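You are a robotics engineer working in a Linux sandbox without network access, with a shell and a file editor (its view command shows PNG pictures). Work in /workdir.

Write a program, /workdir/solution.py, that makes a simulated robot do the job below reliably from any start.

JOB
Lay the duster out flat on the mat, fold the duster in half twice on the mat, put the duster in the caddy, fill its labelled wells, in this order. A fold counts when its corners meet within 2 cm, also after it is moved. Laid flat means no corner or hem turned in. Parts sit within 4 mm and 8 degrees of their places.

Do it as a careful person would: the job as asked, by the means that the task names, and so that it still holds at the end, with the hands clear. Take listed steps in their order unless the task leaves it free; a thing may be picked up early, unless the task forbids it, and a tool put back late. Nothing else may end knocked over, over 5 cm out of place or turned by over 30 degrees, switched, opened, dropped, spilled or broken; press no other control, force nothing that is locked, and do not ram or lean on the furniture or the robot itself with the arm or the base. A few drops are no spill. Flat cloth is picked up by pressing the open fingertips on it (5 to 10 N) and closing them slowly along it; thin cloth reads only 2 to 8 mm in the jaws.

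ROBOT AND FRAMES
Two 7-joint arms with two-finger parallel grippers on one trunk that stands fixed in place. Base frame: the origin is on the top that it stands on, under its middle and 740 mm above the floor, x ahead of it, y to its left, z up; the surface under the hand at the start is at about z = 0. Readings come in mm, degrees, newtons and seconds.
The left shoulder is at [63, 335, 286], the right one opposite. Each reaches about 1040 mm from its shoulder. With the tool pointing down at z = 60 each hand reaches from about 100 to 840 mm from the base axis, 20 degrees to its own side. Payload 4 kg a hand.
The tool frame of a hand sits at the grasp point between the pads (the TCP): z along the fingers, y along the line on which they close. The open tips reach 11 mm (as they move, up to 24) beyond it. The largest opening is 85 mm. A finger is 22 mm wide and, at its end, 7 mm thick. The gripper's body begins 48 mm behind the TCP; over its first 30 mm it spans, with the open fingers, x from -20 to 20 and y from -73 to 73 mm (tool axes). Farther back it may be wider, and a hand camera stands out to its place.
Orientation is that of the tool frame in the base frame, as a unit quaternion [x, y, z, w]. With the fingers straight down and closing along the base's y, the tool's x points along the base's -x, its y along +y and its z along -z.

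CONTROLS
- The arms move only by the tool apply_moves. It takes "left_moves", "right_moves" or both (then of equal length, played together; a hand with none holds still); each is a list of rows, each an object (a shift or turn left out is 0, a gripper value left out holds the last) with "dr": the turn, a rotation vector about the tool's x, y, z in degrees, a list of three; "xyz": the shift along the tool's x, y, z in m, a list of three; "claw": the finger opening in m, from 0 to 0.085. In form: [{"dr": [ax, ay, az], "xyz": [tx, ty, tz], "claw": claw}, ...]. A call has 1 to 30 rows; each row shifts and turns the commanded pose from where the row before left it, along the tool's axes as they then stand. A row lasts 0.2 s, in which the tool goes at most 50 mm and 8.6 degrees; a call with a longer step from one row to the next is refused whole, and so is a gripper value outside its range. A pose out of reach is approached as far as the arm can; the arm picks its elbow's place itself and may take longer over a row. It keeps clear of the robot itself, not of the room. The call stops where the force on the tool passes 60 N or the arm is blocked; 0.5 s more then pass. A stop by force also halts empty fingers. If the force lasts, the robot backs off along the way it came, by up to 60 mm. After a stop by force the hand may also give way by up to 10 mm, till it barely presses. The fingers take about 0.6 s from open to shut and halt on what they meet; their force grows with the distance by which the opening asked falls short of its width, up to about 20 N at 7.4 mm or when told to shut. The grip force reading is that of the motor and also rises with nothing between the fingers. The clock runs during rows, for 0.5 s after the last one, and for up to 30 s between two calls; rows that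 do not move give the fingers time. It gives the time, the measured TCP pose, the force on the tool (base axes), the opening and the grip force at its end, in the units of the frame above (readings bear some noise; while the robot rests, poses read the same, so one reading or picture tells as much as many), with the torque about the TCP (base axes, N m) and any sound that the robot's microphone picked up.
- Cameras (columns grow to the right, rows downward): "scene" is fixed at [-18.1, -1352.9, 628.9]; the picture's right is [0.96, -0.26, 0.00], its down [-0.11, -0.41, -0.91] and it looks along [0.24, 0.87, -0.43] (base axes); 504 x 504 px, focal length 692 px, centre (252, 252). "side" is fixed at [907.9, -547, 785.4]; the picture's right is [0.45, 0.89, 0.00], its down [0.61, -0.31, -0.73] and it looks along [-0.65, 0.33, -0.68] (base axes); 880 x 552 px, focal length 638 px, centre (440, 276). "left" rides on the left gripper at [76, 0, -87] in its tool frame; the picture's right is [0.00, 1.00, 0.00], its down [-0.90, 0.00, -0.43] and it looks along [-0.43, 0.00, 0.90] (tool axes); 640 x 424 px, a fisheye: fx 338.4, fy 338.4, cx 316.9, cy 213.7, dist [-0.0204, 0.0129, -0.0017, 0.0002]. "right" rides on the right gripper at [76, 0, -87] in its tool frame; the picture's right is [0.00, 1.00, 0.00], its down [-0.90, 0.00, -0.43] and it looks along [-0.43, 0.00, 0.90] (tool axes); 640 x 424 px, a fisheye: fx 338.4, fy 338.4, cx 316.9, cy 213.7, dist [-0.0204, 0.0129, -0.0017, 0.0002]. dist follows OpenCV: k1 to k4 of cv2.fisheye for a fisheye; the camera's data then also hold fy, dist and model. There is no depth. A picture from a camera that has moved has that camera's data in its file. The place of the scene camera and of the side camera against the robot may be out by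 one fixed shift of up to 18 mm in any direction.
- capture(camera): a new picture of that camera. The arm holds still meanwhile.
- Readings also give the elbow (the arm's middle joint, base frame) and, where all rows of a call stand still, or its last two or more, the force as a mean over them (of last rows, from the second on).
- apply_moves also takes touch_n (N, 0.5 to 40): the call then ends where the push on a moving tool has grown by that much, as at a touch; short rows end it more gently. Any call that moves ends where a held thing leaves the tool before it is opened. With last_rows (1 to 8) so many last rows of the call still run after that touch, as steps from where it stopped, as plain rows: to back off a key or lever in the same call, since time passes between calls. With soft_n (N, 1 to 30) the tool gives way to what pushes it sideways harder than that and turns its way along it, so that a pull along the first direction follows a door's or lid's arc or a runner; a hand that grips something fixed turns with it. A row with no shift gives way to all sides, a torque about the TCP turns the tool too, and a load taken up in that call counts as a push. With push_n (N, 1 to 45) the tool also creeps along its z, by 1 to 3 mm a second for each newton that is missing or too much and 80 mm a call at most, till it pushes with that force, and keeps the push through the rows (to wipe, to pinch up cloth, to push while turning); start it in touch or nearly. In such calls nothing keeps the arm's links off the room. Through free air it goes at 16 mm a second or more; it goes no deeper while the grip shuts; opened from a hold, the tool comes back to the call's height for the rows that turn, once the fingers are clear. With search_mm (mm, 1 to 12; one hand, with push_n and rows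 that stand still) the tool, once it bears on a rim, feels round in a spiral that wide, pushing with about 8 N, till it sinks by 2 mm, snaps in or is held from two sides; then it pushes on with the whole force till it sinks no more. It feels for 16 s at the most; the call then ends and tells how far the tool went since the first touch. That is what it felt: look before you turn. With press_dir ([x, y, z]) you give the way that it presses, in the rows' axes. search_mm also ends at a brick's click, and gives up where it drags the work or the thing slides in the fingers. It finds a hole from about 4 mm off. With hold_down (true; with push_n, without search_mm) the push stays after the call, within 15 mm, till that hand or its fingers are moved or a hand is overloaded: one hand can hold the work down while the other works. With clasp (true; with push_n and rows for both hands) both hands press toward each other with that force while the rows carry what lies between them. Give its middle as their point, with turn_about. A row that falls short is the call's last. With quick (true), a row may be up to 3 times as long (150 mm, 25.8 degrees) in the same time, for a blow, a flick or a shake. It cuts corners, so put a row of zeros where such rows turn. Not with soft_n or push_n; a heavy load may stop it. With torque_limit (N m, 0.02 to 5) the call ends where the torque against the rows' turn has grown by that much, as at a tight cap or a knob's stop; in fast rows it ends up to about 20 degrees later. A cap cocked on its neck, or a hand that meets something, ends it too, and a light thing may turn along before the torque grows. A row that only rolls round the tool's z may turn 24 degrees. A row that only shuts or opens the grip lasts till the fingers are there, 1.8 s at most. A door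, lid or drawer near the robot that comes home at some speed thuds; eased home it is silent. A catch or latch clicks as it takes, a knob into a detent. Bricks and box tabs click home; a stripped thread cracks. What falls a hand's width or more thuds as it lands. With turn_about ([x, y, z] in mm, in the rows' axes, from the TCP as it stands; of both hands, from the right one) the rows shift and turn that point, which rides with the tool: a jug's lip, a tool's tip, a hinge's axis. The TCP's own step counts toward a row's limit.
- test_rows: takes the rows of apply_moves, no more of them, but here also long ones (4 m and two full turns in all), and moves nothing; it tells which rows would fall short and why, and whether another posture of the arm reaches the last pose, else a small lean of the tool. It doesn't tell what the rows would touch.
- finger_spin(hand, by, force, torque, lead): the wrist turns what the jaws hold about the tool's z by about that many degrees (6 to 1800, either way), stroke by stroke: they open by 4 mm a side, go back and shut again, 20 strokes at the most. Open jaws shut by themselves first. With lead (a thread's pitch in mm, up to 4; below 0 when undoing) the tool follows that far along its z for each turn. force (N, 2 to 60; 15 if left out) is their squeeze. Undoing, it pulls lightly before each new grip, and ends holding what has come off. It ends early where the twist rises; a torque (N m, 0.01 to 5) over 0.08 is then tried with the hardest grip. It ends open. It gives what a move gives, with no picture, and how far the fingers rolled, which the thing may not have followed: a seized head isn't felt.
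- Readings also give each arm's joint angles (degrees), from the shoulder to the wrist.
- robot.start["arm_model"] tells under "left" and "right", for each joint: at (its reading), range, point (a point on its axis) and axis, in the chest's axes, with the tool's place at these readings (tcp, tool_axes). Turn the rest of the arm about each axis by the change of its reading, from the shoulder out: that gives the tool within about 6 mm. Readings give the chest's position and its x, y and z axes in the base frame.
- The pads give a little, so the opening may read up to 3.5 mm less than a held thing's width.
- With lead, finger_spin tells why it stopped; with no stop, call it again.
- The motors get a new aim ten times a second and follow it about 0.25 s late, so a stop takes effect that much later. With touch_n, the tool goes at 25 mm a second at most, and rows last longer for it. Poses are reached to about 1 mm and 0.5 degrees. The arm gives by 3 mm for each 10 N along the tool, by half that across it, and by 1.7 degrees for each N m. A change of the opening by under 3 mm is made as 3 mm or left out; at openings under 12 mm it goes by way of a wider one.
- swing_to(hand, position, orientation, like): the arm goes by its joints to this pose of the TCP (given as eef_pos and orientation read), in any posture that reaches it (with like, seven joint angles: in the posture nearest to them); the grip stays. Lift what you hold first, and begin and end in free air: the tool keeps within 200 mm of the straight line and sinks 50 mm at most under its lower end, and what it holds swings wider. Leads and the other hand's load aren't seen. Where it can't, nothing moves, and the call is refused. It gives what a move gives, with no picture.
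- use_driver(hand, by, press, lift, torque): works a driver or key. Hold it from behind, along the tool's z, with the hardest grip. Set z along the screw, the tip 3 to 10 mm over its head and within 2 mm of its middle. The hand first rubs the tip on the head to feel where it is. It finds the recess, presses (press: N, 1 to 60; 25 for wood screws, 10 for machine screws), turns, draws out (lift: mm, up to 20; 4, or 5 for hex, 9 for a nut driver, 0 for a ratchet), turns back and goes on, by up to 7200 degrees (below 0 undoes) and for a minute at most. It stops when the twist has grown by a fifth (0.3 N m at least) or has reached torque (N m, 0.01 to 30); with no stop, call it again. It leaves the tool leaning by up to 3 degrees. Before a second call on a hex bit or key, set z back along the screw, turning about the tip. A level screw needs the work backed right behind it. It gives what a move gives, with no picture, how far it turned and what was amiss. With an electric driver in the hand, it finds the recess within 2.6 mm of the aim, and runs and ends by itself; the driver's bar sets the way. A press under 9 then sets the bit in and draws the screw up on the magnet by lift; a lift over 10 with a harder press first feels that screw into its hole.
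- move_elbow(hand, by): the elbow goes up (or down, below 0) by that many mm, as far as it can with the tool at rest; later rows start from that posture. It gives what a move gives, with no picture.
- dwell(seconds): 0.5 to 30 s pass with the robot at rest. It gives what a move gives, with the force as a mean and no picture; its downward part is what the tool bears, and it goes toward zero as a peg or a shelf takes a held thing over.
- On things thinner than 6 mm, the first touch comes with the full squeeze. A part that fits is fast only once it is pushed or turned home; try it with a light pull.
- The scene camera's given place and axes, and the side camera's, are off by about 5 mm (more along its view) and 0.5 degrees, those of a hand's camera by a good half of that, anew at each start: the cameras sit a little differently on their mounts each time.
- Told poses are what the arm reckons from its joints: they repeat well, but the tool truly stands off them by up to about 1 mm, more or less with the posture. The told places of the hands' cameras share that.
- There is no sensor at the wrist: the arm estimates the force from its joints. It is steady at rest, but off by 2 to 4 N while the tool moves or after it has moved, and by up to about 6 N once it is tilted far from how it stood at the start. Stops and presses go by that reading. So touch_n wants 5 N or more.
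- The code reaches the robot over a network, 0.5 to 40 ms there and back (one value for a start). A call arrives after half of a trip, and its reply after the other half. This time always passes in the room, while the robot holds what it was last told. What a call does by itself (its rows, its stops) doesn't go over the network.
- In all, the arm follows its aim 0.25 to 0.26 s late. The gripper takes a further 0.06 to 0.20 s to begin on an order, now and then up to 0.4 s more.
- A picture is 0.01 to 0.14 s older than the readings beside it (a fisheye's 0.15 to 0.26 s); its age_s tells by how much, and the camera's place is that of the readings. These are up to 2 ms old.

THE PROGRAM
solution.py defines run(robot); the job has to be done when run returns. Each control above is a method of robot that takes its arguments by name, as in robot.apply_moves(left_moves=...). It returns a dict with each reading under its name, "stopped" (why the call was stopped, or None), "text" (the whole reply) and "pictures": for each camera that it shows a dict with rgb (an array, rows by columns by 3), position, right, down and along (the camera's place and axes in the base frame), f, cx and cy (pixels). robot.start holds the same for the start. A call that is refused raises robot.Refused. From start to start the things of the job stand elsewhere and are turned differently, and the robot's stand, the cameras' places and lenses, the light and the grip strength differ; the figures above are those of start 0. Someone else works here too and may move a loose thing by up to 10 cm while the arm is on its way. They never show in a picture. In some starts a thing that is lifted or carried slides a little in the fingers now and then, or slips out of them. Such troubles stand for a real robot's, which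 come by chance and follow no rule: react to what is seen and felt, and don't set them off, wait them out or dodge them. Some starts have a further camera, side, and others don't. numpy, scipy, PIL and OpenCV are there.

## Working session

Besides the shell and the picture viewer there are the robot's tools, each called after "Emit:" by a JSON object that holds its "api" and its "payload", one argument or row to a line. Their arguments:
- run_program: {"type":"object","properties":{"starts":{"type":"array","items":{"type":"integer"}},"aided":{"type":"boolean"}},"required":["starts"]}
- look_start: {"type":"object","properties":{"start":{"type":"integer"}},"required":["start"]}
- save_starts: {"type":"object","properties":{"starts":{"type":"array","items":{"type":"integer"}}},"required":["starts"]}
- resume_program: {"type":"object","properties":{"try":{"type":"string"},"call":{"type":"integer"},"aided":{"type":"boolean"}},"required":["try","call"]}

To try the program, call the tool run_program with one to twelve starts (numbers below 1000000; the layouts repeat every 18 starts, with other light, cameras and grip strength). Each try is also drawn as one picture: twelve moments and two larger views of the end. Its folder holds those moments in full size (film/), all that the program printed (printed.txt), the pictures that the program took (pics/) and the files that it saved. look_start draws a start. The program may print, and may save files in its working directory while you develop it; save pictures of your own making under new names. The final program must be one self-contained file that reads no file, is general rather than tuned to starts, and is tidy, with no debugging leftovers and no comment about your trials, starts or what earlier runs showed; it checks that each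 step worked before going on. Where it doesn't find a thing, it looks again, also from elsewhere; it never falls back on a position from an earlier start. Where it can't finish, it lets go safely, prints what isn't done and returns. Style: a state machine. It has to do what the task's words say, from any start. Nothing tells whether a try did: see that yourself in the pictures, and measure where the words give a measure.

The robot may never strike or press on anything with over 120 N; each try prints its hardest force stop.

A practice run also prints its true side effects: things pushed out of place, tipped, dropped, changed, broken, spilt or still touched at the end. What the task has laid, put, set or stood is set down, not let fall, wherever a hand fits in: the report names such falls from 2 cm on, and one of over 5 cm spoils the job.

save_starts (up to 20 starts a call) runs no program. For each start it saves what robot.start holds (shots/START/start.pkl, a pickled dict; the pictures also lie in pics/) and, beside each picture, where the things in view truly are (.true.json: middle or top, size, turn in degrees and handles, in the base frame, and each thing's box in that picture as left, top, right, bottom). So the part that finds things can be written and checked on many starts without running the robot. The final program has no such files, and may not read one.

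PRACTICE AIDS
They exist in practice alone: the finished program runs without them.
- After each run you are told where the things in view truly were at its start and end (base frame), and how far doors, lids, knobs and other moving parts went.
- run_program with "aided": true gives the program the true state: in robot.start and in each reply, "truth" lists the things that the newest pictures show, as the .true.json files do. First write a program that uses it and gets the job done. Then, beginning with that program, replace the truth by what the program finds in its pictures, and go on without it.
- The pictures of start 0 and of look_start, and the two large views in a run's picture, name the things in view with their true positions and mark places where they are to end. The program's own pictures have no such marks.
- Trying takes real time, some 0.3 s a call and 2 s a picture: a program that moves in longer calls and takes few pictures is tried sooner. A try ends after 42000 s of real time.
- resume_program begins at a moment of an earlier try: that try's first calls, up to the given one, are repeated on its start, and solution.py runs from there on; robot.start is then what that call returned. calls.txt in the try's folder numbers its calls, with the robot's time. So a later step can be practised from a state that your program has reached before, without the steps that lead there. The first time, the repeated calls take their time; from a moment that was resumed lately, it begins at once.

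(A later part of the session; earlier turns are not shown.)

```bash
cd /workdir && cat src/p6_states.py
```

```text
# ---------------------------------------------------------------- the job

FLAT_MIDDLE = (83.0, 46.0)                     # where the flat duster clears the robot's feet
SPINE = np.array([[271.0, 224], [-93, 223]])   # where the ends of the first fold lie within reach
HANG = 216.0                                   # the v at which the strip's end is held up
STROKES = down(5, 16, 85), down(45, 28, 35), down(0), down(0, 5)      # how the hands reach its corners
READY = {"right": ([135, 20, 150], down(45, 15, 85), 0), "left": ([0, 250, 170], down(0), 0)}
STEPS = "spread", "lay_anew", "smooth", "fold_once", "align", "put_in", "fill"      # for each stage
NO_CLOTH = 0.7                                 # jaws that are shut farther than this are empty
PLEAT = 1.75, 3.5                              # between these openings the jaws hold one even pleat
TWO_LAYERS = 2.8                               # the least opening of jaws that hold both layers of the strip
TWO_FACES = 2.1                                # the same, where they hold them flat
OVERHANG = 7.0                                 # how far the duster in the tray may seem to reach over its walls
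HANDS_APART = 280.0                            # the distance at which the hands can turn freely
MOST_VISITS = {"choose": 200, "recover": 50, "park": 40, "fill": 30}      # for other states: 8


class Job(Porter):
    """The state machine.  Each state does one step, checks it and names the next state."""

    def run(self, state="survey"):
        visits = collections.Counter()
        while state != "done" and visits[state] < MOST_VISITS.get(state, 8):
            visits[state] += 1
            try:
                state = getattr(self, state)()
            except Trouble as trouble:
                print(f"{state}: {trouble}")
                state = "recover"
        self.finish(state == "done")

    def survey(self):
        """Find the caddy, the mat and the items."""
        self.arms.frame = Frame()
        pictures = self.first_look()
        pictures.append(self.find_frame(pictures[-1]))
        self.arms.raise_elbow("left", 20)
        self.find_items([self.view(pictures[2]), self.view(pictures[-1])])
        return "choose"

    def choose(self):
        """Name the step that is due."""
        if self.to_park():
            return "park"
        return "check" if len(self.filled) == len(ITEMS) else STEPS[self.stage]

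    def recover(self):
        """Put down what the hands hold, and look where everything is."""
        self.clear_hands()
        if self.caddy is None:
            return "survey"
        views = [self.view_from(by_camera([420, 150, 360], down(-60, 5)), left=LEFT_ASIDE),
                 self.view_from(self.overhead([220, 60], 470))]
        self.check_caddy(views[1])
        self.find_items(views)
        if self.stage != STOWED:
            self.find_stage()
        return "choose"

    def check(self):
        """See that the duster lies in the tray and each item stands in its well."""
        views = [self.view_from(self.overhead(self.caddy.place(ahead, 60), 330)) for ahead in (-80, 40)]
        for name, item in ITEMS.items():
            parts = [dataclasses.replace(item, bands=((paint, max(start, Caddy.TOP), end, *rest),))
                     for paint, start, end, *rest in item.bands if end > Caddy.TOP + 10]
            score = max(find_standing(views, part, self.caddy.well(name), 8, lambda feet: Caddy.FLOOR)[2] for part in parts)
            if score < 0.15 and name in trace_wells(views[0], self.caddy):
                self.filled.remove(name)
                raise Trouble(f"the {name} is not seen in its well")
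        return "done"

    def finish(self, done):
        """Take the hands clear, and say what is left undone."""
        try:
            self.clear_hands()
        except Trouble as trouble:
            print(f"the hands may not be clear: {trouble}")
        steps = {FLAT: "lay the duster flat", HALVED: "fold it once", QUARTERED: "fold it again",
                 STOWED: "put it in the caddy"}
        left = [step for stage, step in steps.items() if self.stage < stage]
        left += [f"put the {name} in its well" for name in Caddy.WELLS if name not in self.filled]
        print("The job is done." if done else "Not done: " + ", ".join(left or ["the last check"]) + ".")

    def clear_hands(self):
        """Set down an item or lay down the duster, open the hands and raise them."""
        arms = self.arms
        gripping = [hand for hand in HANDS if arms.gap(hand) > NO_CLOTH and arms.now[hand + "_grip_force"] > 8]
        if "right" in gripping and arms.gap("right") > 18:
            arms.go(right=(at(arms.place("right"), 20), None), step=3, touch_n=6)
        elif gripping and self.stage < QUARTERED and max(arms.place(hand)[2] for hand in gripping) > 140:
            lowered = {"left": ([-20, 260, 40], down(0)), "right": ([0, 60, 40], down(0))}
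            if "left" not in gripping:
                arms.go(left=LEFT_ASIDE, slack=60)
            elif "right" not in gripping:
                arms.go(right=([330, -40, 300], down(0)), slack=60)
            arms.go(**{hand: lowered[hand] for hand in gripping}, step=25, slack=60)
        arms.jaws(**{hand: min(85, arms.gap(hand) + 22) for hand in HANDS})
        arms.go(**{hand: (at(arms.place(hand), max(HOVER + 30, arms.place(hand)[2])), None) for hand in HANDS},
                step=30, slack=60)
        apart = at(arms.place("left") - arms.place("right"), 0)
        if np.linalg.norm(apart) < HANDS_APART - 10:
            arms.shift(left=unit(apart) * HANDS_APART - apart, slack=60)

    # ---- the items

    def to_park(self):
        """The items that have to be stood somewhere else first."""
        return [name for name, (foot, axis) in self.places.items() if name not in self.filled
                and (axis[2] < 0.7 or foot[2] > 8 or in_the_way(foot) and self.stage != STOWED)]

    def park(self):
        """Stand one item that has fallen, or is in the duster's way, on a free place."""
        waiting = sorted(self.to_park(), key=lambda name: -self.places[name][0][1])
        grasps = ((name, least, self.grasp_pose(name, least)) for least in (12, 1, -4) for name in waiting)
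        name, least, grasp = next((choice for choice in grasps if choice[2]), (waiting[0], 0, None))
        if grasp is None or self.doubts > 2:
            self.doubts = 0
            self.roll_clear(name)
            return "recover"
        if self.sight(name, grasp):
            self.stand_down(name, self.take(name, self.grasp_pose(name, least) or grasp))
        return "choose"

    def fill(self):
        """Stand the next item in its well."""
        name = next(name for name in Caddy.WELLS if name not in self.filled)
        grasp = self.grasp_pose(name, 3, for_well=True)
        for_well = grasp is not None
        grasp = grasp or self.grasp_pose(name, 1) or self.grasp_pose(name, -4)
        if grasp is None:
            raise Trouble(f"the {name} cannot be reached")
        if self.sight(name, grasp):
            hold = self.take(name, self.grasp_pose(name, 1, for_well) or grasp)
            if not for_well:
                self.stand_down(name, hold)
            elif self.insert(name, hold):
                self.filled.append(name)
        return "choose"

    # ---- looking at the duster

    def holding(self, *hands):
        for hand in hands:
            if self.arms.gap(hand) < NO_CLOTH:
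                raise Trouble(f"the {hand} hand has no cloth")

    def see_cloth(self, middle, height, reach=300):
        """Take the left hand aside and look down on the duster."""
        view = self.view_from(self.overhead(middle, height), left=LEFT_ASIDE)
        for hand in HANDS:
            self.arms.raise_elbow(hand, 20)
        self.shape = find_cloth(view, at(middle, 0), reach, MAT_TOP + 3)
        if self.shape is None:
            raise Trouble("the duster was not found")

    def overhang(self):
        """How far the duster, as last seen, reaches over the tray's walls."""
        return np.abs(self.caddy.local(self.shape.outline)[:, :2]).max() - Caddy.TRAY

    def find_stage(self):
        """Look for the duster on the whole bench and tell from its shape how far it has got."""
        self.see_cloth([280, 30], 500, 480)
        if self.stage == HEAPED and self.overhang() < 60:
            return
        self.see_cloth(np.clip(self.shape.middle[:2], [90, -60], [520, 135]), 480 if self.stage < HALVED else 360, 380)
        if self.stage >= HALVED and self.shape.measures(*QUARTER):
            self.stage = STOWED if self.overhang() < OVERHANG else QUARTERED
        elif self.stage >= FLAT and self.shape.measures(*ROUGH_HALF):
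            self.stage = HALVED
        else:
            self.stage = OPEN if self.shape.lies_open() else RUMPLED

    def tray_corners(self):
        """Look into the tray; give the duster's two corners on the mat's side in the tray's frame."""
        for _ in range(2):
            view = self.view_from(by_camera(self.caddy.place(-20, 30, 300), down(self.caddy.heading + 15, -12)))
            if self.check_caddy(view):
                break
        caddy = self.caddy
        tips = [cloth_tip(view, caddy.place(-85, side * 85), 62, 8, caddy.heading + side * 135) for side in (1, -1)]
        if any(tip is None for tip in tips):
            raise Trouble("the duster's corners were not found")
        return [caddy.local(tip) for tip in tips]

    # ---- laying it flat

    def tray_grips(self):
        """For each hand, a corner of the duster in the tray, the place to pinch it at, the rotation and the opening."""
        left, right = self.tray_corners()
        caddy = self.caddy
        place = caddy.place(max(right[0] + 18, -92), max(right[1] + 22, -85), 8)
        grips = {"right": (right, place, down(caddy.heading + 20, 10, caddy.heading), 24)}
        for lean in range(14, 36, 4):
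            rot = down(caddy.heading, -lean)
            off_wall = 2 + 11 / math.cos(math.radians(lean)) + 22 * math.tan(math.radians(lean))
            place = caddy.place(max(left[0] + 12, off_wall - Caddy.TRAY), min(left[1] - 22, 80), 8)
            if self.arms.reaches("left", (at(place, 100), rot)):
                break
        return {**grips, "left": (left, place, rot, 38)}

    def take_corners(self):
        """Pinch and raise two neighbouring corners of the duster in the tray; give the length of hem between the hands."""
        arms, grips = self.arms, self.tray_grips()
        arms.raise_elbow("right", 20)
        empty, insets = list(grips), {}
        for deeper in (0, 6, 12, 3):
            for hand in empty:
                corner, place, rot, opening = grips[hand]
                place = place + along(self.caddy.heading) * deeper
                way = [(*by_tips(place + UP * 60, rot, opening), opening), by_tips(place, rot, opening)]
                if span(arms.place(hand), place) > 100 and hand == "left":
                    way.insert(0, (place + [-110, 50, 200], rot, opening))
                arms.move(**{hand: way})
                arms.pinch([hand], opening, 7)
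                insets[hand] = abs(self.caddy.local(place)[1] - corner[1])
            with contextlib.suppress(Trouble):
                arms.shift(left=UP * 75, right=UP * 75, step=25, rest=2)
            empty = [hand for hand in grips if arms.gap(hand) < NO_CLOTH]
            if not empty:
                return CLOTH - 28 - sum(insets.values())
            arms.go(**{hand: by_tips(place + UP * (60 if hand in empty else 4), rot)
                       for hand, (_, place, rot, _) in grips.items()}, step=25)
        raise Trouble("the duster's corners could not be pinched")

    def spread(self):
        """Lift the duster out of the tray by two neighbouring corners and lay it out."""
        arms, reach = self.arms, self.take_corners()
        level = (arms.place("left") + arms.place("right"))[1] / 2
        arms.move(step=30, rest=5, **both([
            side_by_side([370, 0.7 * level + 15, 206], -90, 220, down(0, -22), down(20, 10, 0)),
            side_by_side([345, 0.3 * level + 50, 336], -90, reach - 25, down(0, -26), down(22)),
            side_by_side([330, 75, 396], -90, reach - 4, *HANGING)]))
        return self.lay_out(reach)

    def lay_anew(self):
        """Take a duster that lies badly by the ends of one hem and lay it out again."""
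        arms = self.arms
        ends = self.shape.neighbours()
        if ends is None:
            raise Trouble("no corners of the duster were found")
        poses = {}
        for (hand, end), rot in itertools.product(zip(("right", "left"), ends), STROKES[:3]):
            pose = by_tips(at(end, 6), rot, 30)
            if arms.reaches(hand, pose) and self.room_at(pose, None, 30) > -26 and self.caddy.distance(end) > 35:
                poses[hand] = pose
        if not poses:
            raise Trouble("the duster's corners cannot be reached")
        arms.move(**{hand: [(at(place, 190), rot, 30 * (len(poses) - 1)), (place, rot)]
                     for hand, (place, rot) in poses.items()})
        if len(poses) == 1:
            hand, = poses
            way = at({"left": [-40, 325], "right": [60, 100]}[hand] - poses[hand][0][:2], 0)
            arms.drag(**{hand: unit(way) * min(130, np.linalg.norm(way))})
            arms.shift(**{hand: UP * 130})
            self.see_cloth([110, 100], 500, 380)
            return "lay_anew"
        arms.pinch(HANDS, 30)
        arms.shift(left=UP * 60, right=UP * 60, step=25, rest=2)
        self.holding(*HANDS)
        width = min(max(span(*ends) - 8, 200), CLOTH - 54)
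        arms.move(step=30, **both([side_by_side([120, 110, 190], -90, width, down(-15, 10, 180), down(20, 10, 100)),
                                   side_by_side([330, 75, 396], -90, width, *HANGING)]))
        arms.move(touch_n=8, rest=4, **both([side_by_side([330, 75, 396], -90, CLOTH - 52, *HANGING)]))
        return self.lay_out(span(*map(arms.tips, HANDS)))

    def lay_out(self, reach):
        """Lower the hanging duster onto its hem and draw it down over the mat."""
        arms = self.arms
        self.holding(*HANDS)
        arms.move(step=25, **both([
            side_by_side([330, 75, 346], -90, reach - 4, down(-10, 26, 175), down(25, 5, 90)),
            side_by_side([305, 74, 328], -90, reach - 2, down(-10, 24, 175), down(26, 8, 95)),
            side_by_side([250, 72, 304], -90, reach, down(-10, 22, 175), down(28, 12, 100)),
            side_by_side([95, 65, 146], -90, reach + 3, down(-15, 10, 180), down(35, 25, 100))]))
        arms.move(step=20, **both([side_by_side([-62, 50, 12], -90, reach, down(-20, 5, 90), down(30, 15, 85))]))
        arms.jaws(left=35, right=35)
        arms.shift(left=[10, 10, 120], right=[10, -5, 120])
        self.see_cloth([90, 45], 480)
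        if not self.shape.lies_open():
            raise Trouble("the duster does not lie open")
        self.stage = OPEN
        return "choose"

    def smooth(self):
        """Draw opposite corners to their places with the fingertips, till the duster lies flat and square."""
        sides, patience = [], 3
        for _ in range(14):
            shape = self.shape
            shifts = at(FLAT_MIDDLE, shape.corners[0, 2]) + OUTWARD * (CLOTH / 2 - 2) - shape.corners
            misses = np.linalg.norm(shifts, axis=1)
            if shape.measures(CLOTH - 4, CLOTH - 4, 6) and misses.max() < 13:
                self.stage = FLAT
                return "choose"
            if not shape.lies_open():
                break
            sides.append(shape.sides)
            longest = np.max(sides[-3:], axis=0)
            blunt = max((longest.argmin(), (longest.argmin() + 1) % 4), key=lambda end: shape.bluntness[end])
            if len(sides) >= patience + 2 * (shape.bluntness[blunt] < 22) and longest.min() < CLOTH - 20:
                self.stroke({blunt: ([55, 55, 0], -OUTWARD[blunt] * 70)})
                sides, patience = [], 5
            else:
                pair = (0, 2) if misses[::2].max() > misses[1::2].max() else (1, 3)
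                self.stroke({i: ([24, 15, 0], shifts[i] * min(1, 60 / misses[i])) for i in pair})
            self.see_cloth([90, 45], 480)
        print("smooth: the duster does not lie flat")
        self.stage = RUMPLED
        return "choose"

    def stroke(self, strokes):
        """Draw the duster along by some corners, each given with how far inside it to press, and the shift.

        Drawn outward, a corner pulls the cloth flat; drawn inward, it rolls out what is turned under.
        """
        arms, ways, shifts = self.arms, {}, {}
        for i, (inside, shift) in strokes.items():
            hand = "right" if i < 2 or i + 1 in strokes else "left"
            pose = by_tips(at(self.shape.corners[i] - OUTWARD[i] * inside, 4.5), STROKES[i])
            ways[hand], shifts[hand] = [READY[hand], (pose[0] + UP * 70, pose[1]), pose], shift
        arms.move(**ways)
        arms.drag(**shifts)
        arms.move(**{hand: [(arms.place(hand) + UP * 80, None), READY[hand]] for hand in ways})

    # ---- folding it and putting it away

    def fold_once(self):
        """Lift the duster by the ends of its middle line and lay the two halves down together."""
        arms, corners = self.arms, self.shape.corners
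        ends = (corners[0] + corners[3]) / 2, (corners[1] + corners[2]) / 2
        heading, distance = heading_of(ends[1] - ends[0]), span(*ends) - 56
        middle, rot = sum(ends) / 2 - [0, 2, 0], down(heading)
        places = [middle + along(heading) * side * distance / 2 for side in (-1, 1)]

        def line(*places):
            return both(side_by_side(place, 0, distance - 2, down(0), down(0)) for place in np.array(places, float))

        def pleated():
            return all(PLEAT[0] < arms.gap(hand) < PLEAT[1] for hand in HANDS)

        arms.go(right=(at(places[1], 170), rot, 36), left=(at(places[0] + [15, 60, 0], 190), rot, 36))
        for _ in range(2):
            arms.jaws(left=36, right=36)
            arms.go(**{hand: by_tips(at(place, 6), rot, 36) for hand, place in zip(HANDS, places)})
            arms.pinch(HANDS, 36, 5.5)
            arms.shift(left=UP * 3, right=UP * 3, rest=3)
            if min(map(arms.gap, HANDS)) > PLEAT[0]:
                break
        if not pleated():
            raise Trouble("the duster was not pinched evenly")
        arms.move(step=25, **line((102, middle[1], 60)))
        if not pleated():
            arms.move(step=15, **line((middle[0], middle[1], 12)))
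            raise Trouble("the duster slid in the fingers")
        arms.move(step=25, rest=4, **line((106, middle[1], 195)))
        self.holding(*HANDS)
        arms.move(step=20, **line((92, 15, 195), (90, 20, 170), (88, 60, 150), (86, 90, 120),
                                  (84, 150, 65), (84, 208, 12)))
        arms.jaws(left=36, right=36)
        arms.shift(left=UP * 90, right=UP * 90)
        self.see_cloth([90, 135], 330)
        if not self.shape.measures(*ROUGH_HALF):
            raise Trouble("the first fold is not even")
        self.stage = HALVED
        return "choose"

    def align(self):
        """Where the strip has shifted or is wrinkled, draw the ends of its fold to their places."""
        for _ in range(5):
            misses = SPINE - self.shape.corners[2:, :2]
            shifts = np.c_[np.clip(misses, [-110, 0], [110, 60]), [0, 0]]
            if self.shape.measures(*HALF) and np.abs(shifts).max() < 22:
                return "fold_twice"
            if not self.shape.measures(*ROUGH_HALF):
                break
            self.stroke({2: ([25, 12, 0], shifts[0]), 3: ([25, 12, 0], shifts[1])})
            self.see_cloth([110, 135], 360)
        print("align: the first fold is not even")
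        self.stage = RUMPLED
        return "choose"

    def lift_spine(self):
        """Pinch the strip's near end at its fold with the left hand, and raise it."""
        arms, corners = self.arms, self.shape.corners
        outward = heading_of(corners[2] + corners[1] - corners[3] - corners[0])
        place = self.shape.end_at(corners[2, 1] - 13) - along(outward) * 21
        rot = tip_over(90, 3) * down(88 + outward, 8, outward)
        arms.move(left=[([90, 250, 220], down(60), 54), by_tips(place + UP * 100, rot, 54)],
                  right=[([300, 50, 180], down(120, 15, -15)), by_camera([place[0] + 75, HANG - 105, 200], down(150, 28, -15))])
        for _ in range(3):
            arms.move(left=[by_tips(place + UP * height, rot, 54) for height in (40, 9)])
            arms.pinch(["left"], 54, inward=-along(outward))
            if arms.gap("left") > TWO_LAYERS:
                grip = at(arms.tips("left"), 0)
                arms.move(left=[by_tips(grip + [8, 2, 25], across(0, 8)), by_tips([grip[0] - 5, HANG, 92], across(-25, 10))],
                          step=15, rest=2)
                return
            arms.jaws(left=54)
        raise Trouble("the strip's end could not be pinched")

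    def take_hems(self):
        """Take the corner that hangs from the left hand by its faces, so that it gets no crease."""
        arms = self.arms
        lookout, rot = arms.pose("right"), down(145, 55, -5)
        for deeper, behind in ((0, 7), (3, 12), (6, 3), (3, 19), (6, 12)):
            self.holding("left")
            tip = cloth_tip(self.view(), arms.tips("left") + [50, -85, 0], 70, 2, -5)
            if tip is not None:
                place = by_tips([tip[0] - 34 - deeper, 0.6 * tip[1] + 0.4 * (HANG - 95) + 21, 12], rot)[0]
                around = place + [0, behind, 2]
                before = around - rot.apply(UP) * 55
                arms.move(right=[(before, rot, 46), (around, rot), (around, rot, 34), (place, rot)], step=15)
                arms.jaws(right=0)
                if arms.gap("right") > TWO_FACES:
                    return
                arms.move(right=[(None, None, 34), (before, rot), (*lookout, 85)], rest=2)
        arms.go(left=by_tips(at(arms.tips("left") + [10, 60, 0], 14), across(0, 8)), step=15)
        raise Trouble("the strip's hanging corner was not caught")

    def fold_twice(self):
        """Hold the strip's near end by both corners, draw it clear of the trunk and turn it over onto the far end."""
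        arms = self.arms
        self.lift_spine()
        self.take_hems()
        corner, heading = np.array([10.0, 60.0, 0.0]), 0.0
        arms.move(**page_poses(corner - along(0) * 35, heading, 0, 1), step=15)
        for first, last in ((0, 4), (4, 6)):
            self.holding(*HANDS)
            arms.move(**page_poses(corner, heading, first, last), step=20, rest=1)
            view = self.view()
            seen = cloth_tip(view, corner, 55, 5, -135)
            corner = corner if seen is None else at(seen, 0)
            seen = None if first else cloth_tip(view, corner + [0, 175, 0], 50, 10, 135)
            heading = heading if seen is None else np.clip(heading_of(seen - corner) - 87.5, -8, 8)
        arms.move(**page_poses(corner, heading, 6, 7), step=20)
        arms.jaws(right=20)
        place = arms.place("right")
        arms.move(right=[(place + [-40, -6, 16], None), (place + [-45, -30, 70], None)], step=15)
        arms.jaws(left=44)
        arms.shift(left=[-45, 0, -2], step=10)
        arms.go(left=(arms.place("left") + [0, 50, 120], None), right=(arms.place("right") + [70, 0, 50], across(0, 0)))
        self.lead = 45.0
        self.see_cloth([105, 135], 300)
        if not self.shape.measures(*QUARTER):
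            raise Trouble("the second fold is not even")
        self.stage = QUARTERED
        return "choose"

    def put_in(self):
        """Take the folded duster by its closed corner, which ties all the layers, and draw it into the tray."""
        arms, shape = self.arms, self.shape
        self.check_caddy(self.view_from(self.overhead(self.caddy.place(-90, 130), 300)))
        caddy = self.caddy
        corner = shape.corners[np.argmax(shape.corners @ along(self.lead))]
        outward = heading_of(corner - shape.middle) - 45
        place = at(corner - along(outward) * 10 - along(outward + 90) * 20, 0 if caddy.distance(corner) > 0 else 4)
        rot = down(outward + 90, 12, outward)
        arms.move(right=[(*by_tips(place + UP * 90, rot, 52), 52), by_tips(place + UP * 14, rot, 52)])
        arms.pinch(["right"], 52, inward=-along(outward))
        way = [(np.array([205.0, 195, 30]), -10), (np.array([255.0, 145, 40]), -30)]
        way += [(caddy.place(ahead, left, z), caddy.heading + turn) for ahead, left, z, turn in INTO_TRAY]
        onward = along(caddy.heading - 45)
        way = [step for step in way[:-1] if (step[0] - place) @ onward > 20] + way[-1:]
        for part in way[:2], way[2:-3], way[2:][-3:]:
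            self.holding("right")
            if part:
                arms.move(right=[by_tips(tips, down(turn + 90, 18, turn)) for tips, turn in part], step=20)
                self.lead = 22 + part[-1][1] * 0.75 if arms.gap("right") > NO_CLOTH else self.lead - 15
        arms.jaws(right=25)
        arms.shift(right=along(caddy.heading - 90) * 15 + UP * 80)
        self.see_cloth(caddy.place(0, 30)[:2], 330, 250)
        if self.overhang() > OVERHANG or not self.shape.measures(*QUARTER):
            raise Trouble("the duster does not lie folded in the tray")
        self.stage = STOWED
        return "choose"


def run(robot):
    Job(robot).run()
```

```bash
cd /workdir && cat src/harness.py && cat kres.py && cat res.py && cat lg.sh
```

```text
import pickle, time, json, traceback
STATE=None
_log=open('log.txt','w')
def log(*a): print(*a,file=_log,flush=True)
np.set_printoptions(precision=1,suppress=True,linewidth=200)
_UV=Frame((110,-103,0),-45)
class Spy:
    def __init__(s,r): s.r=r; s.start=r.start; s.Refused=r.Refused; s.n=0; s.last=r.start; s.truth={}; s.note(r.start)
    def note(s,L):
        for t in L.get('truth') or []: s.truth[t['name']+('_top' if 'top' in t else '')]=t
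    def __getattr__(s,name):
        def f(**kw):
            if time.time()-T0>LIMIT or s.n>900: raise SystemError('harness limit')
            try: L=getattr(s.r,name)(**kw)
            except s.r.Refused as e:
                log('REFUSED',name,e); raise
            s.n+=1; s.note(L)
            if name=='capture':
                log(f'#{s.n} capture',kw['camera'],_dust(L)); _items(L,s)
                if False: json.dump(L['truth'],open(f'truth_{s.n:03d}.json','w'))
                return L
            if name=='test_rows': log(f'#{s.n} test',L['text'][:300]); return L
            s.last=L
            hs=[h for h in HANDS if h+'_moves' in kw or kw.get('hand')==h] or HANDS
            for h in hs:
                log(f"#{s.n} t={L['clock']:.1f} {name[:2]} {h[0]} {_UV.from_base(L[h+'_eef_pos'])} F={_UV.turn.inv().apply(L[h+'_wrist_force'])} gap={L[h+'_finger_gap']} J={np.round(L[h+'_joint angles']).astype(int)}",L['stopped'] or '')
            ex=[l for l in L['text'].split('\n') if not re.match(r'(clock|left_|right_|chest|truth)',l)]
            ex=' '.join(ex).strip()
            if ex: log('     >',ex[:400])
            d=_dust(L)
            if d and d!=getattr(s,'_d',None) : log('     ',d)
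            s.__dict__['_d']=d
            return L
        if name.startswith('_'): raise AttributeError(name)
        return f
import re
def _items(L,s):
    seen=s.__dict__.setdefault('_i',{})
    for t in L.get('truth') or []:
        if any(k in t['name'] for k in('oil','polish','grease','brush')) or t['name']=='caddy' and 'centre' in t:
            now=(_UV.from_base(t['centre']),t.get('tilt',0)); was=seen.get(t['name'])
            if was is None or np.abs(was[0]-now[0]).max()>2 or abs(was[1]-now[1])>2: log('      true',t['name'],now[0],'tilt',now[1]); seen[t['name']]=now
def _dust(L):
    for t in L.get('truth') or []:
        if t['name']=='duster':
            c=np.array(t['own_corners']);d=c[:,None]-c[None]
            return f"own {np.round(_UV.from_base(c)).astype(int).tolist()} D {np.linalg.norm(d[...,:2],axis=-1).max():.0f}/{np.linalg.norm(d,axis=-1).max():.0f} open {t['lies_open']} top {t['top_z']}"
    return ''
STOP=None; FIRST=None; NOREC=True
def _wrap(name):
    f=globals()[name]
    def g(*a,**k):
        r=f(*a,**k)
        if name=='find_cloth' and r is not None: log('   cloth',np.round(r.corners[:,:2]).astype(int).tolist(),'sides',r.sides,'area',round(r.area/360**2,3),'blunt',r.bluntness)
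        elif name in('find_standing','find_lying'): log('  ',name[5:],a[1].width,r[0],round(heading_of(r[1])),round(r[2],2))
        elif name=='find_held': log('   held',a[1].width,r[0],'was',a[3][0],'tilt',round(math.degrees(math.atan2(r[1][0],-r[1][2])-math.atan2(a[3][1][0],-a[3][1][2])),1))
        elif name=='trace_disc':
            if sys._getframe(1).f_code.co_name not in('<dictcomp>','trace_wells'): log('   disc',a[1],r)
        else: log('  ',name,r)
        return r
    globals()[name]=g
import sys
for _n in('find_cloth','cloth_tip','find_standing','find_lying','find_held','trace_disc','calibrate','find_mat'): _wrap(_n)
def _dump(job):
    d={k:v for k,v in job.__dict__.items() if k not in('arms',)}
    def pl(v): return ('obj',type(v).__name__,v.__dict__) if type(v).__name__ in('Caddy','Shape') else v
    return {k:pl(v) for k,v in d.items()},job.arms.frame.__dict__,job.model
def make(robot):
    robot=Spy(robot); state='survey'
    if STATE:
        state,n,(d,fr,model)=pickle.loads(STATE); robot.start.update(model); robot.n=n
    job=Job(robot); job.model={k:robot.start[k] for k in('arm_model','chest position')}
    if STATE:
        for k,v in d.items():
            if isinstance(v,tuple) and v and isinstance(v[0],str) and v[0]=='obj': o=object.__new__(globals()[v[1]]); o.__dict__=v[2]; v=o
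            setattr(job,k,v)
        job.arms.frame.__dict__=fr
        if 'lead' not in d and job.stage: job.stage+=1
    for nm in [n for n in STATES if hasattr(job,n)]:
        def w(f=getattr(job,nm),nm=nm):
            log(f'== {nm} after call {robot.n} rt={time.time()-T0:.0f} cpu={time.process_time():.0f}')
            d=_dump(job); d=({k:v for k,v in d[0].items() if not callable(v) and k!='troubles'},)+d[1:]
            pickle.dump((nm,robot.n,d),open(f'state_{robot.n:03d}_{nm}.pkl','wb'))
            if nm==STOP or nm=='recover' and STOP and NOREC: return 'done'
            try: return f()
            except Trouble as t:
                log('!! TROUBLE',t)
                for c in ('side','right'):
                    if SNAP and c in CAMS: robot.capture(camera=c)
                raise
        setattr(job,nm,w)
    return job,FIRST or state
SNAP=False; LIMIT=2600; CAMS=['right']
STATES=['recover','survey','park','smooth','lay_anew','check','spread','fold_once','align','fold_twice','put_in','fill']
T0=time.time()
def run(robot):
    if 'side' in robot.start.get('pictures',{}) or STATE: CAMS.append('side')
    job,state=make(robot)
    try: job.run(state)
    except Trouble: pass
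    except Exception: log(traceback.format_exc())
    log(f'== end rt={time.time()-T0:.0f}')
def resume(robot,n=None):
    CAMS.append('side'); job,state=make(robot); job.arms.robot.n=n or job.arms.robot.n; return job,job.arms
def guarded(f):
    def run(robot):
        try: f(robot)
        except Exception: log(traceback.format_exc())
    return run
import sys,glob,re
for d in sorted(sum((glob.glob(f'runs/{a}_*') for a in sys.argv[1:]),[])):
    o=[]
    for l in open(d+'/log.txt'):
        if l.startswith('## tip'): o.append('|'+l.split()[2][:2])
        elif l.startswith('== end'): o.append(l[3:].strip()[:8])
        elif l.startswith('=='): w=l.split(); o.append(w[1][0]+(w[4] if w[1][0]!='r' else ''))
        elif l.startswith('!!'): o.append('<'+l[11:].strip().replace('a move was stopped: stopped in ','').replace('(right hand): ','')[:34]+'>')
        elif 'Error' in l and not l.startswith(' '): o.append(l.strip()[:60])
    print(d[5:],' '.join(o))
import sys,re,glob,collections,numpy as np
def rel(c,rot=0):
    a=np.radians(rot); R=np.array([[np.cos(a),-np.sin(a),0],[np.sin(a),np.cos(a),0],[0,0,1]]); return str(np.round((c[1:]-c[0])@R.T).astype(int).tolist()).replace(' ','')
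for d in sorted(sum((glob.glob(f'runs/{a}_*') if '_' not in a else ['runs/'+a] for a in sys.argv[1:]),[]),key=lambda d:(d[:8],int(d.split('start')[1]))):
    out=[]; c=None; T=collections.Counter(); it={}; seen=set(); st=''
    for l in open(d+'/log.txt'):
        m=re.search(r'own (\[\[.*\]\]) D (\S+)',l)
        if m: c=np.array(eval(m[1])); D=m[2]
        if l.startswith('=='):
            w=l.split(); st=w[1]+'#'+(w[4] if len(w)>4 else '')
            if w[1]=='put_in' and 'p' not in seen: seen.add('p'); out.append(f'mat A{c[0,:2].tolist()} {rel(c)} {D}')
            if w[1]=='lay_anew': out.append(st)
            if w[1]=='end' and c is not None: out.append(f'end {rel(c,90)} {D}')
        if l.startswith('!!'):
            k=l[11:].strip().replace('a move was stopped: stopped in row','row')[:44]; T[k]+=1
            if T[k]==1: out.append(f'<{st} {k}>')
        m=re.search(r'true (tool oil|polish|grease|round).*\[([^\]]*)\] tilt (\d+)',l)
        if m: it[m[1]]=float(m[2].split()[2])
    ok=sum(abs(it.get(k,0)-z)<1.5 for k,z in (('tool oil',58),('polish',27),('grease',44),('round',57)))
    print(d[5:],f'wells {ok}',' '.join(out))
# lg.sh RUN FROM TO
awk -v a=$2 -v b=$3 '/^#[0-9]/{n=substr($1,2)+0} n>=a&&n<=b' runs/$1/log.txt | sed 's/\(left\|right\) joints allow.*//; s/ own \[\[.*//' | grep -v '> *$' | grep -v '^ *$' | cut -c1-${4:-190}
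```

```bash
cd /workdir && cat src/p3_items.py
```

```text
# ---------------------------------------------------------------- the things for the wells

@dataclasses.dataclass(frozen=True)
class Item:
    """A round thing: its size, the height to grip it at and its painted bands."""

    width: float
    height: float
    grip: float
    bands: tuple        # (paint, from, to, radius, whether its upper face shows)
    rings: tuple        # (height, radius) of its ends and of the edges between its colours


ITEMS = {
    "polish": Item(52, 46, 46, (("blue", 6, 46, 26, True),),
                   ((5.5, 25.5), (31, 25.5), (33, 26), (46, 26))),
    "grease": Item(30, 80, 54, (("green", 0, 28, 14, False), ("dark", 61, 80, 15, True)),
                   ((0.5, 14), (29, 14), (58, 14), (61, 15), (80, 15))),
    "brush": Item(26, 106, 66, (("wood", 0, 66, 13, False), ("dark", 79, 106, 12.5, True)),
                  ((0, 13), (66.5, 13), (79.5, 12.6), (104, 12.6))),
    "oil": Item(35, 108, 62, (("red", 29, 62, 17.5, False), ("red", 75, 89, 7, True)),
                ((0, 17.5), (29, 17.7), (62.5, 17.7), (75, 7), (89, 7))),
}


def unit(vectors):
    return vectors / (np.linalg.norm(vectors, axis=-1, keepdims=True) + 1e-9)


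def ring(radius, angles, height):
    return [at(along(angle) * radius, height) for angle in angles]


def facing_frames(view, points, axes):
    """For each axis through a point, axes that run toward the camera, sideways and along it."""
    sight = view.place - points
    front = unit(sight - axes * (sight * axes).sum(-1, keepdims=True))
    return np.stack([front, np.cross(axes, front), axes], 1)


def painted(view, paint, feet, frames, marks):
    """For each pose, the share of the marks that are seen on a paint."""
    return view.sample(view.paints[paint], feet[:, None] + np.array(marks) @ frames, 0.0).mean(1)


def band_contrast(view, band, feet, axes):
    """For each pose, how much more of a band's paint lies inside its outline than around it.

    Also gives the band's apparent size as a weight.
    """
    paint, start, end, radius, capped = band
    sight = view.place - (feet + axes * end)
    distance = np.linalg.norm(sight, axis=-1)
    facing = (sight * axes).sum(-1) / distance
    share = functools.partial(painted, view, paint, feet, facing_frames(view, feet + axes * end, axes))
    heights = np.linspace(start + 3, end - 2, 4)
    weight = (end - start) * 2 * radius * np.sqrt(1 - np.minimum(facing ** 2, 1))
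    total = weight * (share([m for z in heights for m in ring(radius, (-55, -20, 20, 55), z)])
                      - share([m for z in heights for m in ring(radius + 3.5, (-90, 90), z)]))
    if capped:
        face = math.pi * radius ** 2 * np.maximum(facing, 0)
        total += face * (share(ring(radius - 3, range(0, 360, 45), end))
                         - share(ring(radius + 3.5, range(90, 271, 30), end)))
        weight = weight + face
    return total / distance, weight / distance


def likeness(views, item, feet, axes):
    """How well, up to 1, the views show an item with its foot and axis at each of these poses."""
    def overall(shares):
        return (shares.mean(0) + shares.min(0)) / 2

    found = np.array([[band_contrast(view, band, feet, axes) for view in views] for band in item.bands])
    totals, weights = found[:, :, 0], found[:, :, 1]
    return (overall(totals.sum(1) / (weights.sum(1) + 0.1)) + overall(totals / (weights + 0.1)).max(0)) / 2


def distinctness(views, item, feet, axes):
    """For each pose, how clearly, up to 1, the colour changes across the item's flanks and rings."""
    flanks = [(z, radius) for (low, radius), (high, upper) in zip(item.rings, item.rings[1:])
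              if abs(upper - radius) < 2 for z in np.arange(low + 3, high - 1, 8)]
    pairs = ([[mark for z, radius in flanks for mark in ring(radius + off, (-90, 90), z)] for off in (-3, 3)],
             [[mark for z, radius in item.rings for mark in ring(radius, (-40, 0, 40), z + off)] for off in (-4, 4)])
    found = []
    for view, pair in itertools.product(views, pairs):
        frames = facing_frames(view, feet + axes * item.height / 2, axes)
        one, other = (np.log(view.colours(feet[:, None] + np.array(marks) @ frames) + 0.1) for marks in pair)
        found.append(np.nan_to_num(np.tanh(np.linalg.norm(one - other, axis=-1) / 0.6)).mean(1))
    return np.mean(found, 0)


def level_grid(middle, reach, pitch):
    steps = np.arange(-reach, reach + pitch / 2, pitch)
    return np.stack(np.meshgrid(steps, steps, [0.0]), -1).reshape(-1, 3) + middle


def find_standing(views, item, middle, reach, ground):
    """The likeliest foot and axis of an upright item, and its likeness; ground gives the height at places."""
    for reach, pitch in ((reach, 4.0), (5.0, 0.5)):
        feet = level_grid(middle, reach, pitch)
        feet[:, 2] = ground(feet)
        scores = np.concatenate([likeness(views, item, some, np.tile(UP, (len(some), 1)))
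                                 for some in np.array_split(feet, len(feet) // 8000 + 1)])
        near = (scores > scores.max() - 0.03) & (np.linalg.norm(feet - feet[scores.argmax()], axis=1) < 6)
        middle = feet[near].mean(0)
    return middle, UP, scores.max()


def find_lying(views, item, middle, reach, ground):
    """The same for an item that lies on its side."""
    paint, start, end, radius, _ = item.bands[0]
    steps = np.arange(-reach, reach + 1, 4.0)
    cells = np.stack([*np.meshgrid(steps, steps), np.zeros((len(steps),) * 2)], -1) + middle
    cells[..., 2] = ground(cells) + item.width / 2
    seen = np.mean([view.sample(view.paints[paint], cells, 0.0) for view in views], 0)
    blobs = ndimage.gaussian_filter(seen, radius / 8) - ndimage.gaussian_filter(seen, radius / 2)
    centres = cells.reshape(-1, 3)[np.argsort(-blobs, axis=None)[:250]]
    headings = np.arange(0, 360, 12.0)
    for _ in range(2):
        axes = np.repeat([along(heading) for heading in headings], len(centres), 0)
        feet = np.tile(centres, (len(headings), 1)) - axes * (start + end) / 2
        scores = likeness(views, item, feet, axes) + distinctness(views, item, feet, axes)
        scores -= 0.15 * (ground(feet) != ground(feet + axes * item.height))
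        near = (scores > scores.max() - 0.02) & (axes @ axes[scores.argmax()] > 0.95)
        near &= np.linalg.norm(feet - feet[scores.argmax()], axis=1) < 12
        foot, axis = feet[near].mean(0), unit(axes[near].mean(0))
        centres = level_grid(foot + axis * (start + end) / 2, 7, 1.0)
        headings = heading_of(axis) + np.arange(-12, 13, 2.0)
    return foot, axis, likeness(views, item, foot[None], axis[None])[0]


def find_item(views, item, middle, reach, ground):
    """An item's foot and axis, its likeness, and by how much standing or lying leads over the other."""
    poses = [find(views, item, middle, reach, ground) for find in (find_standing, find_lying)]
    standing, lying = (score + distinctness(views, item, foot[None], axis[None])[0] for foot, axis, score in poses)
    lead = standing - lying + (0.35 if item.height < item.width else 0.03)
    return *poses[int(lead < 0)], abs(lead)


def edge_match(view, item, feet, axes, blur):
    """For each pose of an item that runs up and down in the picture, how well edges lie on its outline."""
    level, upright = (cv2.GaussianBlur(edges, (0, 0), blur) for edges in view.edges)
    frames = facing_frames(view, feet, axes)

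    def found(edges, marks):
        return view.sample(edges, feet[:, None] + np.array(marks) @ frames, 0.0).mean(1)

    distance = np.median(np.linalg.norm(np.cross(view.place - feet, axes), axis=-1))
    flank = math.degrees(math.acos(min(0.9, item.width / 2 / distance)))
    sides = [mark for (low, radius), (high, upper) in zip(item.rings, item.rings[1:]) if abs(upper - radius) < 2
             for z in np.arange(low + 2, high - 1, 4) for mark in ring(radius, (-flank, flank), z)]
    total = 2 * found(upright, sides)
    for height, radius in item.rings:
        total += found(level, ring(radius, range(-48, 49, 8), height))
    for sign, (height, radius) in ((-1, item.rings[0]), (1, item.rings[-1])):
        faced = sign * ((view.place - feet - axes * height) * axes).sum(-1) > 0
        total += faced * found(level, ring(radius, range(132, 229, 8), height))
    paint, start, end, radius, _ = item.bands[0]
    within, beyond = (found(view.paints[paint], [mark for z in heights for mark in ring(radius, (-25, 25), z)])
                      for heights in (np.linspace(start + 3, end - 3, 6), [start - 7, start - 14]))
    aslant = np.linalg.norm(np.cross(unit(view.place - feet - axes * item.grip), axes), axis=-1)
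    return (total / (len(item.rings) + 3) + 0.15 * within - 0.3 * beyond) * np.minimum(aslant / 0.2, 1)


def find_held(view, item, pose, hold):
    """How an item sits between the fingers now, given how it sat: its foot and axis in the tool frame."""
    place, rot = pose
    foot, axis = hold
    pivot = foot - axis * (foot @ axis)
    ways = np.array([np.cross([0, 1, 0], axis), -axis])
    best = np.array([0.0, 9.0, 0.0])
    for pitch, counts, blur in ((1.5, (8, 12, 14), 2.2), (0.4, (8, 14, 8), 0.6)):
        ranges = [np.arange(-count, count + 1) * pitch * scale for count, scale in zip(counts, (1, 1, 1.4))]
        changes = np.stack(np.meshgrid(*ranges), -1).reshape(-1, 3) + best
        turns = Rotation.from_euler("y", changes[:, 2:], degrees=True)
        feet, axes = pivot + turns.apply(foot - pivot) + changes[:, :2] @ ways, turns.apply(axis)
        scores = edge_match(view, item, place + rot.apply(feet), rot.apply(axes), blur)
        scores -= (feet * -axes).sum(-1) > item.height + 18
        chosen = np.argmax(scores - np.abs(changes) @ [0.006, 0.001, 0.002] + 0.015 * np.minimum(changes[:, 1], 0))
        best = changes[chosen]
    return feet[chosen], axes[chosen]


# ---------------------------------------------------------------- room for the hand

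def box_points(middle, half):
    axes = [np.linspace(-size, size, int(size / 5) + 2) for size in half]
    grid = np.stack(np.meshgrid(*axes), -1).reshape(-1, 3)
    return grid[np.isclose(np.abs(grid), half).any(1)] + middle


@functools.cache
def hand_points(gap):
    """Points on the outside of a hand, in its tool frame."""
    wrist = [at(along(angle) * 44, z) for angle in range(0, 360, 20) for z in range(-330, -90, 15)]
    fingers = [box_points([0, side * (gap / 2 + 5), -8], [11, 5, 31]) for side in (-1, 1)]
    return np.vstack([*fingers, wrist, box_points([0, 0, -42], [15, 40 + gap / 3, 10]),
                      box_points([0, 0, -76], [20, 64 + gap / 9, 26]), box_points([81, 0, -97], [25, 21, 20]),
                      box_points([58, 0, -128], [22, 8, 22]), box_points([56, 0, -195], [18, 47, 20])])


def item_points(item, foot, axis):
    """Points on the outside of an item."""
    turn = Rotation.align_vectors([axis], [UP])[0]
    return foot + turn.apply([mark for z in np.linspace(0, item.height, 6)
                              for mark in ring(item.width / 2, range(0, 360, 30), z)])


def room(points, posts, caddy, heap):
    """The least distance of points from upright posts (foot, radius, height), the caddy and the wall.

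    heap is how high the duster rises in the caddy's tray.
    """
    def outside(level, above):
        return np.where((level > 0) & (above > 0), np.hypot(level, above), np.maximum(level, above)).min()

    heights = points[:, 2]
    gaps = [outside(np.linalg.norm((points - foot)[:, :2], axis=1) - radius, heights - height)
            for foot, radius, height in posts]
    in_tray = np.abs(caddy.local(points)[:, :2]).max(1) - Caddy.TRAY
    rim = np.maximum(caddy.distance(points), -in_tray)
    return min(*gaps, outside(rim, heights - Caddy.TOP), outside(in_tray, heights - heap),
               WALL - points[:, 1].max())
```

```bash
cd /workdir && python kres.py 158; grep -n "hand met" runs/158_start58/log.txt | head
```

```text
158_start1018 s0 |gr r p27 p40 p53 p66 |br r p94 p107 p120 |oi r p148 |br r p180 p182 p184 p186 p188 p190 p192 p194 p196 p198 p200 p202 p204 SystemError: stuck
158_start57 s0 |br r p25 p38 p53 p67 |oi r |gr r p109 p122 |br r p148 p160 f176 |br r p204 p217 p219 f232 |gr r p261 f274 |br r p303 f317 <a swing was stopped: stopped the a> r f328 end ok [
158_start58 s0 r p21 <row 15 the held thing left the too> r p39 <row 5 the held thing left the tool> r p58 p71 p84 p97 |br r p125 <the hand met something at the brus> r p140 <the hand met something at the brus> r p155 p168 p181 |oi r p211 |gr r p237 p250 f263 |gr r p292 f305 <the polish is not in the hand> r f324 |gr r p352 <row 29 the held thing left the too> r p369 f382 |br r p414 f427 <row 13 the held thing left the too> r f448 f463 f478 end ok [
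158_start59 s0 |br r p26 <row 8 the held thing left the tool> r p45 <row 6 the held thing left the tool> r p63 p76 p90 p103 p117 <a move fell short of its pose> r p130 p144 |br r p172 p185 |br r p214 p227 |gr r <a move was refused: it found no wa> r p259 p273 p286 f300 |br r p329 r p343 r p356 r p370 r p383 r p397 r p410 SystemError: stuck
158_start60 s0 |br r p25 p38 p53 p67 |br r p97 |oi r p125 p139 |gr r p166 p179 f193 |br r p222 f235 |gr r p263 <the grease cannot be reached> r p271 <the grease cannot be reached> r p279 <the grease cannot be reached> r p287 <the grease cannot be reached> r p296 <the grease cannot be reached> r p304 <the grease cannot be reached> r p312 <the grease cannot be reached> SystemError: stuck
158_start63 s0 |br r p26 <row 22 the held thing left the too> r p45 p58 <row 4 the held thing left the tool> r p76 p89 <row 3 the arm was blocked (upper a> r p102 |oi r p132 p145 p158 p160 |oi r p188 |gr r p214 f227 <a move fell short of its pose> r <a move fell short of its pose> r <a move fell short of its pose> r <a move fell short of its pose> r <a move fell short of its pose> r <a move fell short of its pose> r <a move fell short of its pose> r <a move fell short of its pose> r <a move fell short of its pose> r <a move fell short of its pose> r <a move fell short of its pose> r <a move fell short of its pose> r <a move fell short of its pose> r <a move fell short of its pose> SystemError: stuck
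333:!! TROUBLE the hand met something at the brush
374:!! TROUBLE the hand met something at the brush
```

```bash
cd /workdir && sh lg.sh 158_start58 118 132 200; echo; sh lg.sh 158_start63 226 238 220
```

```text
#118 capture right
      true tool oil dropper [376.9 311.8  54. ] tilt 0
      true round brush [468.8 352.8  14. ] tilt 90
#119 t=209.6 ap r [219.9   4.2 367.7] F=[ 0.9  1.5 -0.2] gap=85.3 J=[ 56 -26  24 114   8  78  11] 
#120 capture right
#121 t=212.9 ap r [384.2 -18.2 263.4] F=[0.6 3.2 0.2] gap=85.3 J=[ 29  12  51 106 -12  75  -9] 
#122 t=215.9 sw r [384.3 -18.6 263.5] F=[-0.4  1.6 -0.2] gap=85.3 J=[-13  10   1 105  -3  73 -21] 
#123 capture right
   standing 52 [587.6 264.3   0. ] 0 0.5
   lying 52 [560.4 257.   26. ] 20 0.61
   standing 30 [446.2 313.6   0. ] 0 0.49
   lying 30 [452.5 276.3  15. ] 97 0.47
   standing 26 [443.4 -13.   48. ] 0 0.2
   lying 26 [512.8 324.9  13. ] 149 0.52
   standing 35 [376.7 310.5   0. ] 0 0.6
   lying 35 [390.4 268.4  17.5] 107 0.36
#124 t=221.7 ap l [-68.7 270.5 300.1] F=[0.4 0.3 0.7] gap=85.3 J=[ 57  -4  11 112   1  72   0] 
#124 t=221.7 ap r [279.1 -25.7 398.4] F=[1.1 2.1 0.1] gap=85.3 J=[ -2 -19   6 106  -8  84  53] 
#125 capture right
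   cloth [[388, -193], [588, -226], [611, -42], [410, 10]] sides [202.1 185.5 206.8 204.1] area 0.328 blunt [18.9 23.  69.1 15.8]
== park after call 125 rt=255 cpu=21
#126 t=225.4 ap r [489.  336.7 165.4] F=[ 0.6  1.8 -0.2] gap=85.3 J=[  2  56  -2  45 -14  83 102] 
#127 capture right
   lying 26 [512.5 326.9  13. ] 149 0.81
#128 t=226.8 ap r [488.9 339.8 168.2] F=[0.9 2.8 0.3] gap=46.4 J=[  3  56  -2  44 -14  83 102] 
#129 t=231.3 ap r [489.5 341.   92.7] F=[-0.   3.   0.5] gap=46.4 J=[  2  60  -3  50 -14  73 105] stopped in row 10 (right hand): the force on the tool changed by as much as was asked; the commanded p
!! TROUBLE the hand met something at the brush
== recover after call 129 rt=264 cpu=22
#130 t=232.4 ap l [-68.7 270.5 300.1] F=[0.4 0.3 0.6] gap=85.3 J=[ 57  -4  11 112   1  72   0] 
#130 t=232.4 ap r [488.5 340.3  92.4] F=[-0.1  2.5  0.1] gap=68.4 J=[  2  60  -3  51 -14  73 105] 
#131 t=233.7 ap l [-68.7 270.5 300.1] F=[0.4 0.4 0.7] gap=85.3 J=[ 57  -4  11 112   1  72   0] 
#131 t=233.7 ap r [488.  339.1 184.9] F=[ 0.6  2.1 -0.1] gap=68.4 J=[  2  55  -3  43 -13  85 101] 
#132 t=239.7 ap l [-68.7 270.5 300. ] F=[0.5 0.2 0.7] gap=85.3 J=[ 57  -4  11 112   1  72   0] 
#132 t=239.7 ap r [379.7 221.2 279.8] F=[ 0.6  2.4 -0.1] gap=85.3 J=[ 44  30  54  82 -30  80 -93] 

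#226 t=455.5 ap r [457.4 234.8  45.1] F=[-1.3  0.1  1.3] gap=48.3 J=[  80  101   75  131   16  -41 -114] 
#227 t=457.0 ap r [457.4 234.6 155. ] F=[-0.9 -1.1  0.3] gap=48.3 J=[  79   90   92  135   38  -46 -118] 
== fill after call 227 rt=546 cpu=39
#228 t=460.9 ap r [466.7 306.5 154.7] F=[-1.1 -0.7 -1.7] gap=85.2 J=[  49   81  110   78   95  -98 -175] 
     > right hand out of reach, approached as far as the arm can: row 8 (row 8: joint 7 at its end (1 is at the shoulder); short by 8.0 mm and 6.0 degrees) 
#229 t=461.6 ap r [465.8 307.  154.6] F=[-0.4  1.2  0.6] gap=85.2 J=[  49   80  110   78   95  -98 -175] 
     > right hand out of reach, approached as far as the arm can: row 1 (row 1: joint 7 at its end (1 is at the shoulder); short by 9.0 mm and 6.0 degrees) 
!! TROUBLE a move fell short of its pose
== recover after call 229 rt=549 cpu=39
#230 t=462.5 ap l [-70.6 271.7 298.9] F=[0.7 0.1 0.8] gap=85.2 J=[ 64  -4  18 112   2  72  -2] 
#230 t=462.5 ap r [465.6 307.  154.6] F=[-0.4  1.2  0.6] gap=85.2 J=[  49   80  110   78   95  -98 -175] 
#231 t=463.4 ap l [-70.6 271.7 298.9] F=[0.7 0.1 0.8] gap=85.2 J=[ 64  -4  18 112   2  72  -2] 
#231 t=463.4 ap r [464.  307.6 168.6] F=[-0.3  0.3  0.8] gap=85.2 J=[  48   80  111   77   95 -100 -175] 
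     > right hand out of reach, approached as far as the arm can: row 2 (row 2: joint 7 at its end (1 is at the shoulder); short by 16.0 mm and 0.0 degrees) 
#232 t=464.1 ap l [-70.6 271.7 298.9] F=[0.8 0.2 0.8] gap=85.2 J=[ 64  -4  18 112   2  72  -2] 
#232 t=464.1 ap r [462.6 307.2 168.8] F=[1.1 0.1 0.2] gap=85.2 J=[  49   80  111   77   95 -100 -175] 
     > right hand out of reach, approached as far as the arm can: row 1 (row 1: joint 7 at its end (1 is at the shoulder); short by 16.0 mm and 8.0 degrees) 
#233 t=464.8 ap l [-70.6 271.7 298.9] F=[0.7 0.1 0.8] gap=85.2 J=[ 64  -4  18 112   2  72  -2] 
#233 t=464.8 ap r [462.7 307.1 168.6] F=[1.2 0.2 0.2] gap=85.2 J=[  49   80  111   77   95 -100 -175] 
     > right hand out of reach, approached as far as the arm can: row 1 (row 1: joint 7 at its end (1 is at the shoulder); short by 16.0 mm and 8.0 degrees) 
!! TROUBLE a move fell short of its pose
== recover after call 233 rt=552 cpu=39
#234 t=465.7 ap l [-70.6 271.7 298.9] F=[0.7 0.3 0.8] gap=85.2 J=[ 64  -4  18 112   2  72  -2] 
#234 t=465.7 ap r [462.7 307.1 168.6] F=[1.1 0.1 0.2] gap=85.2 J=[  49   80  111   77   95 -100 -175] 
#235 t=466.6 ap l [-70.6 271.7 298.9] F=[0.7 0.3 0.8] gap=85.2 J=[ 64  -4  18 112   2  72  -2] 
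#235 t=466.6 ap r [460.6 308.2 183.2] F=[-0.1  0.4 -0.6] gap=85.2 J=[  48   79  112   75   96 -102 -176] 
#236 t=467.3 ap l [-70.6 271.7 298.9] F=[0.7 0.3 0.8] gap=85.2 J=[ 64  -4  18 112   2  72  -2] 
#236 t=467.3 ap r [460.8 308.1 183.4] F=[ 0.1  0.4 -0.6] gap=85.2 J=[  48   79  112   76   96 -102 -176] 
     > right hand out of reach, approached as far as the arm can: row 1 (row 1: joint 7 at its end (1 is at the shoulder); short by 15.0 mm and 9.0 degrees) 
#237 t=468.0 ap l [-69.7 271.3 299.6] F=[0.3 0.3 0.4] gap=85.2 J=[ 64  -4  18 112   2  72  -2] 
#237 t=468.0 ap r [459.8 307.5 183.2] F=[0.1 0.8 1.1] gap=85.2 J=[  48   80  114   76   95 -103 -175] 
     > right hand out of reach, approached as far as the arm can: row 1 (row 1: joint 7 at its end (1 is at the shoulder); short by 15.0 mm and 8.0 degrees) 
!! TROUBLE a move fell short of its pose
== recover after call 237 rt=555 cpu=39
#238 t=468.9 ap l [-69.7 271.4 299.8] F=[0.3 0.1 0.3] gap=85.2 J=[ 64  -4  18 112   2  72  -2] 
#238 t=468.9 ap r [459.7 307.8 183.3] F=[0.1 0.8 1.1] gap=85.2 J=[  48   80  114   76   95 -103 -175] 
```

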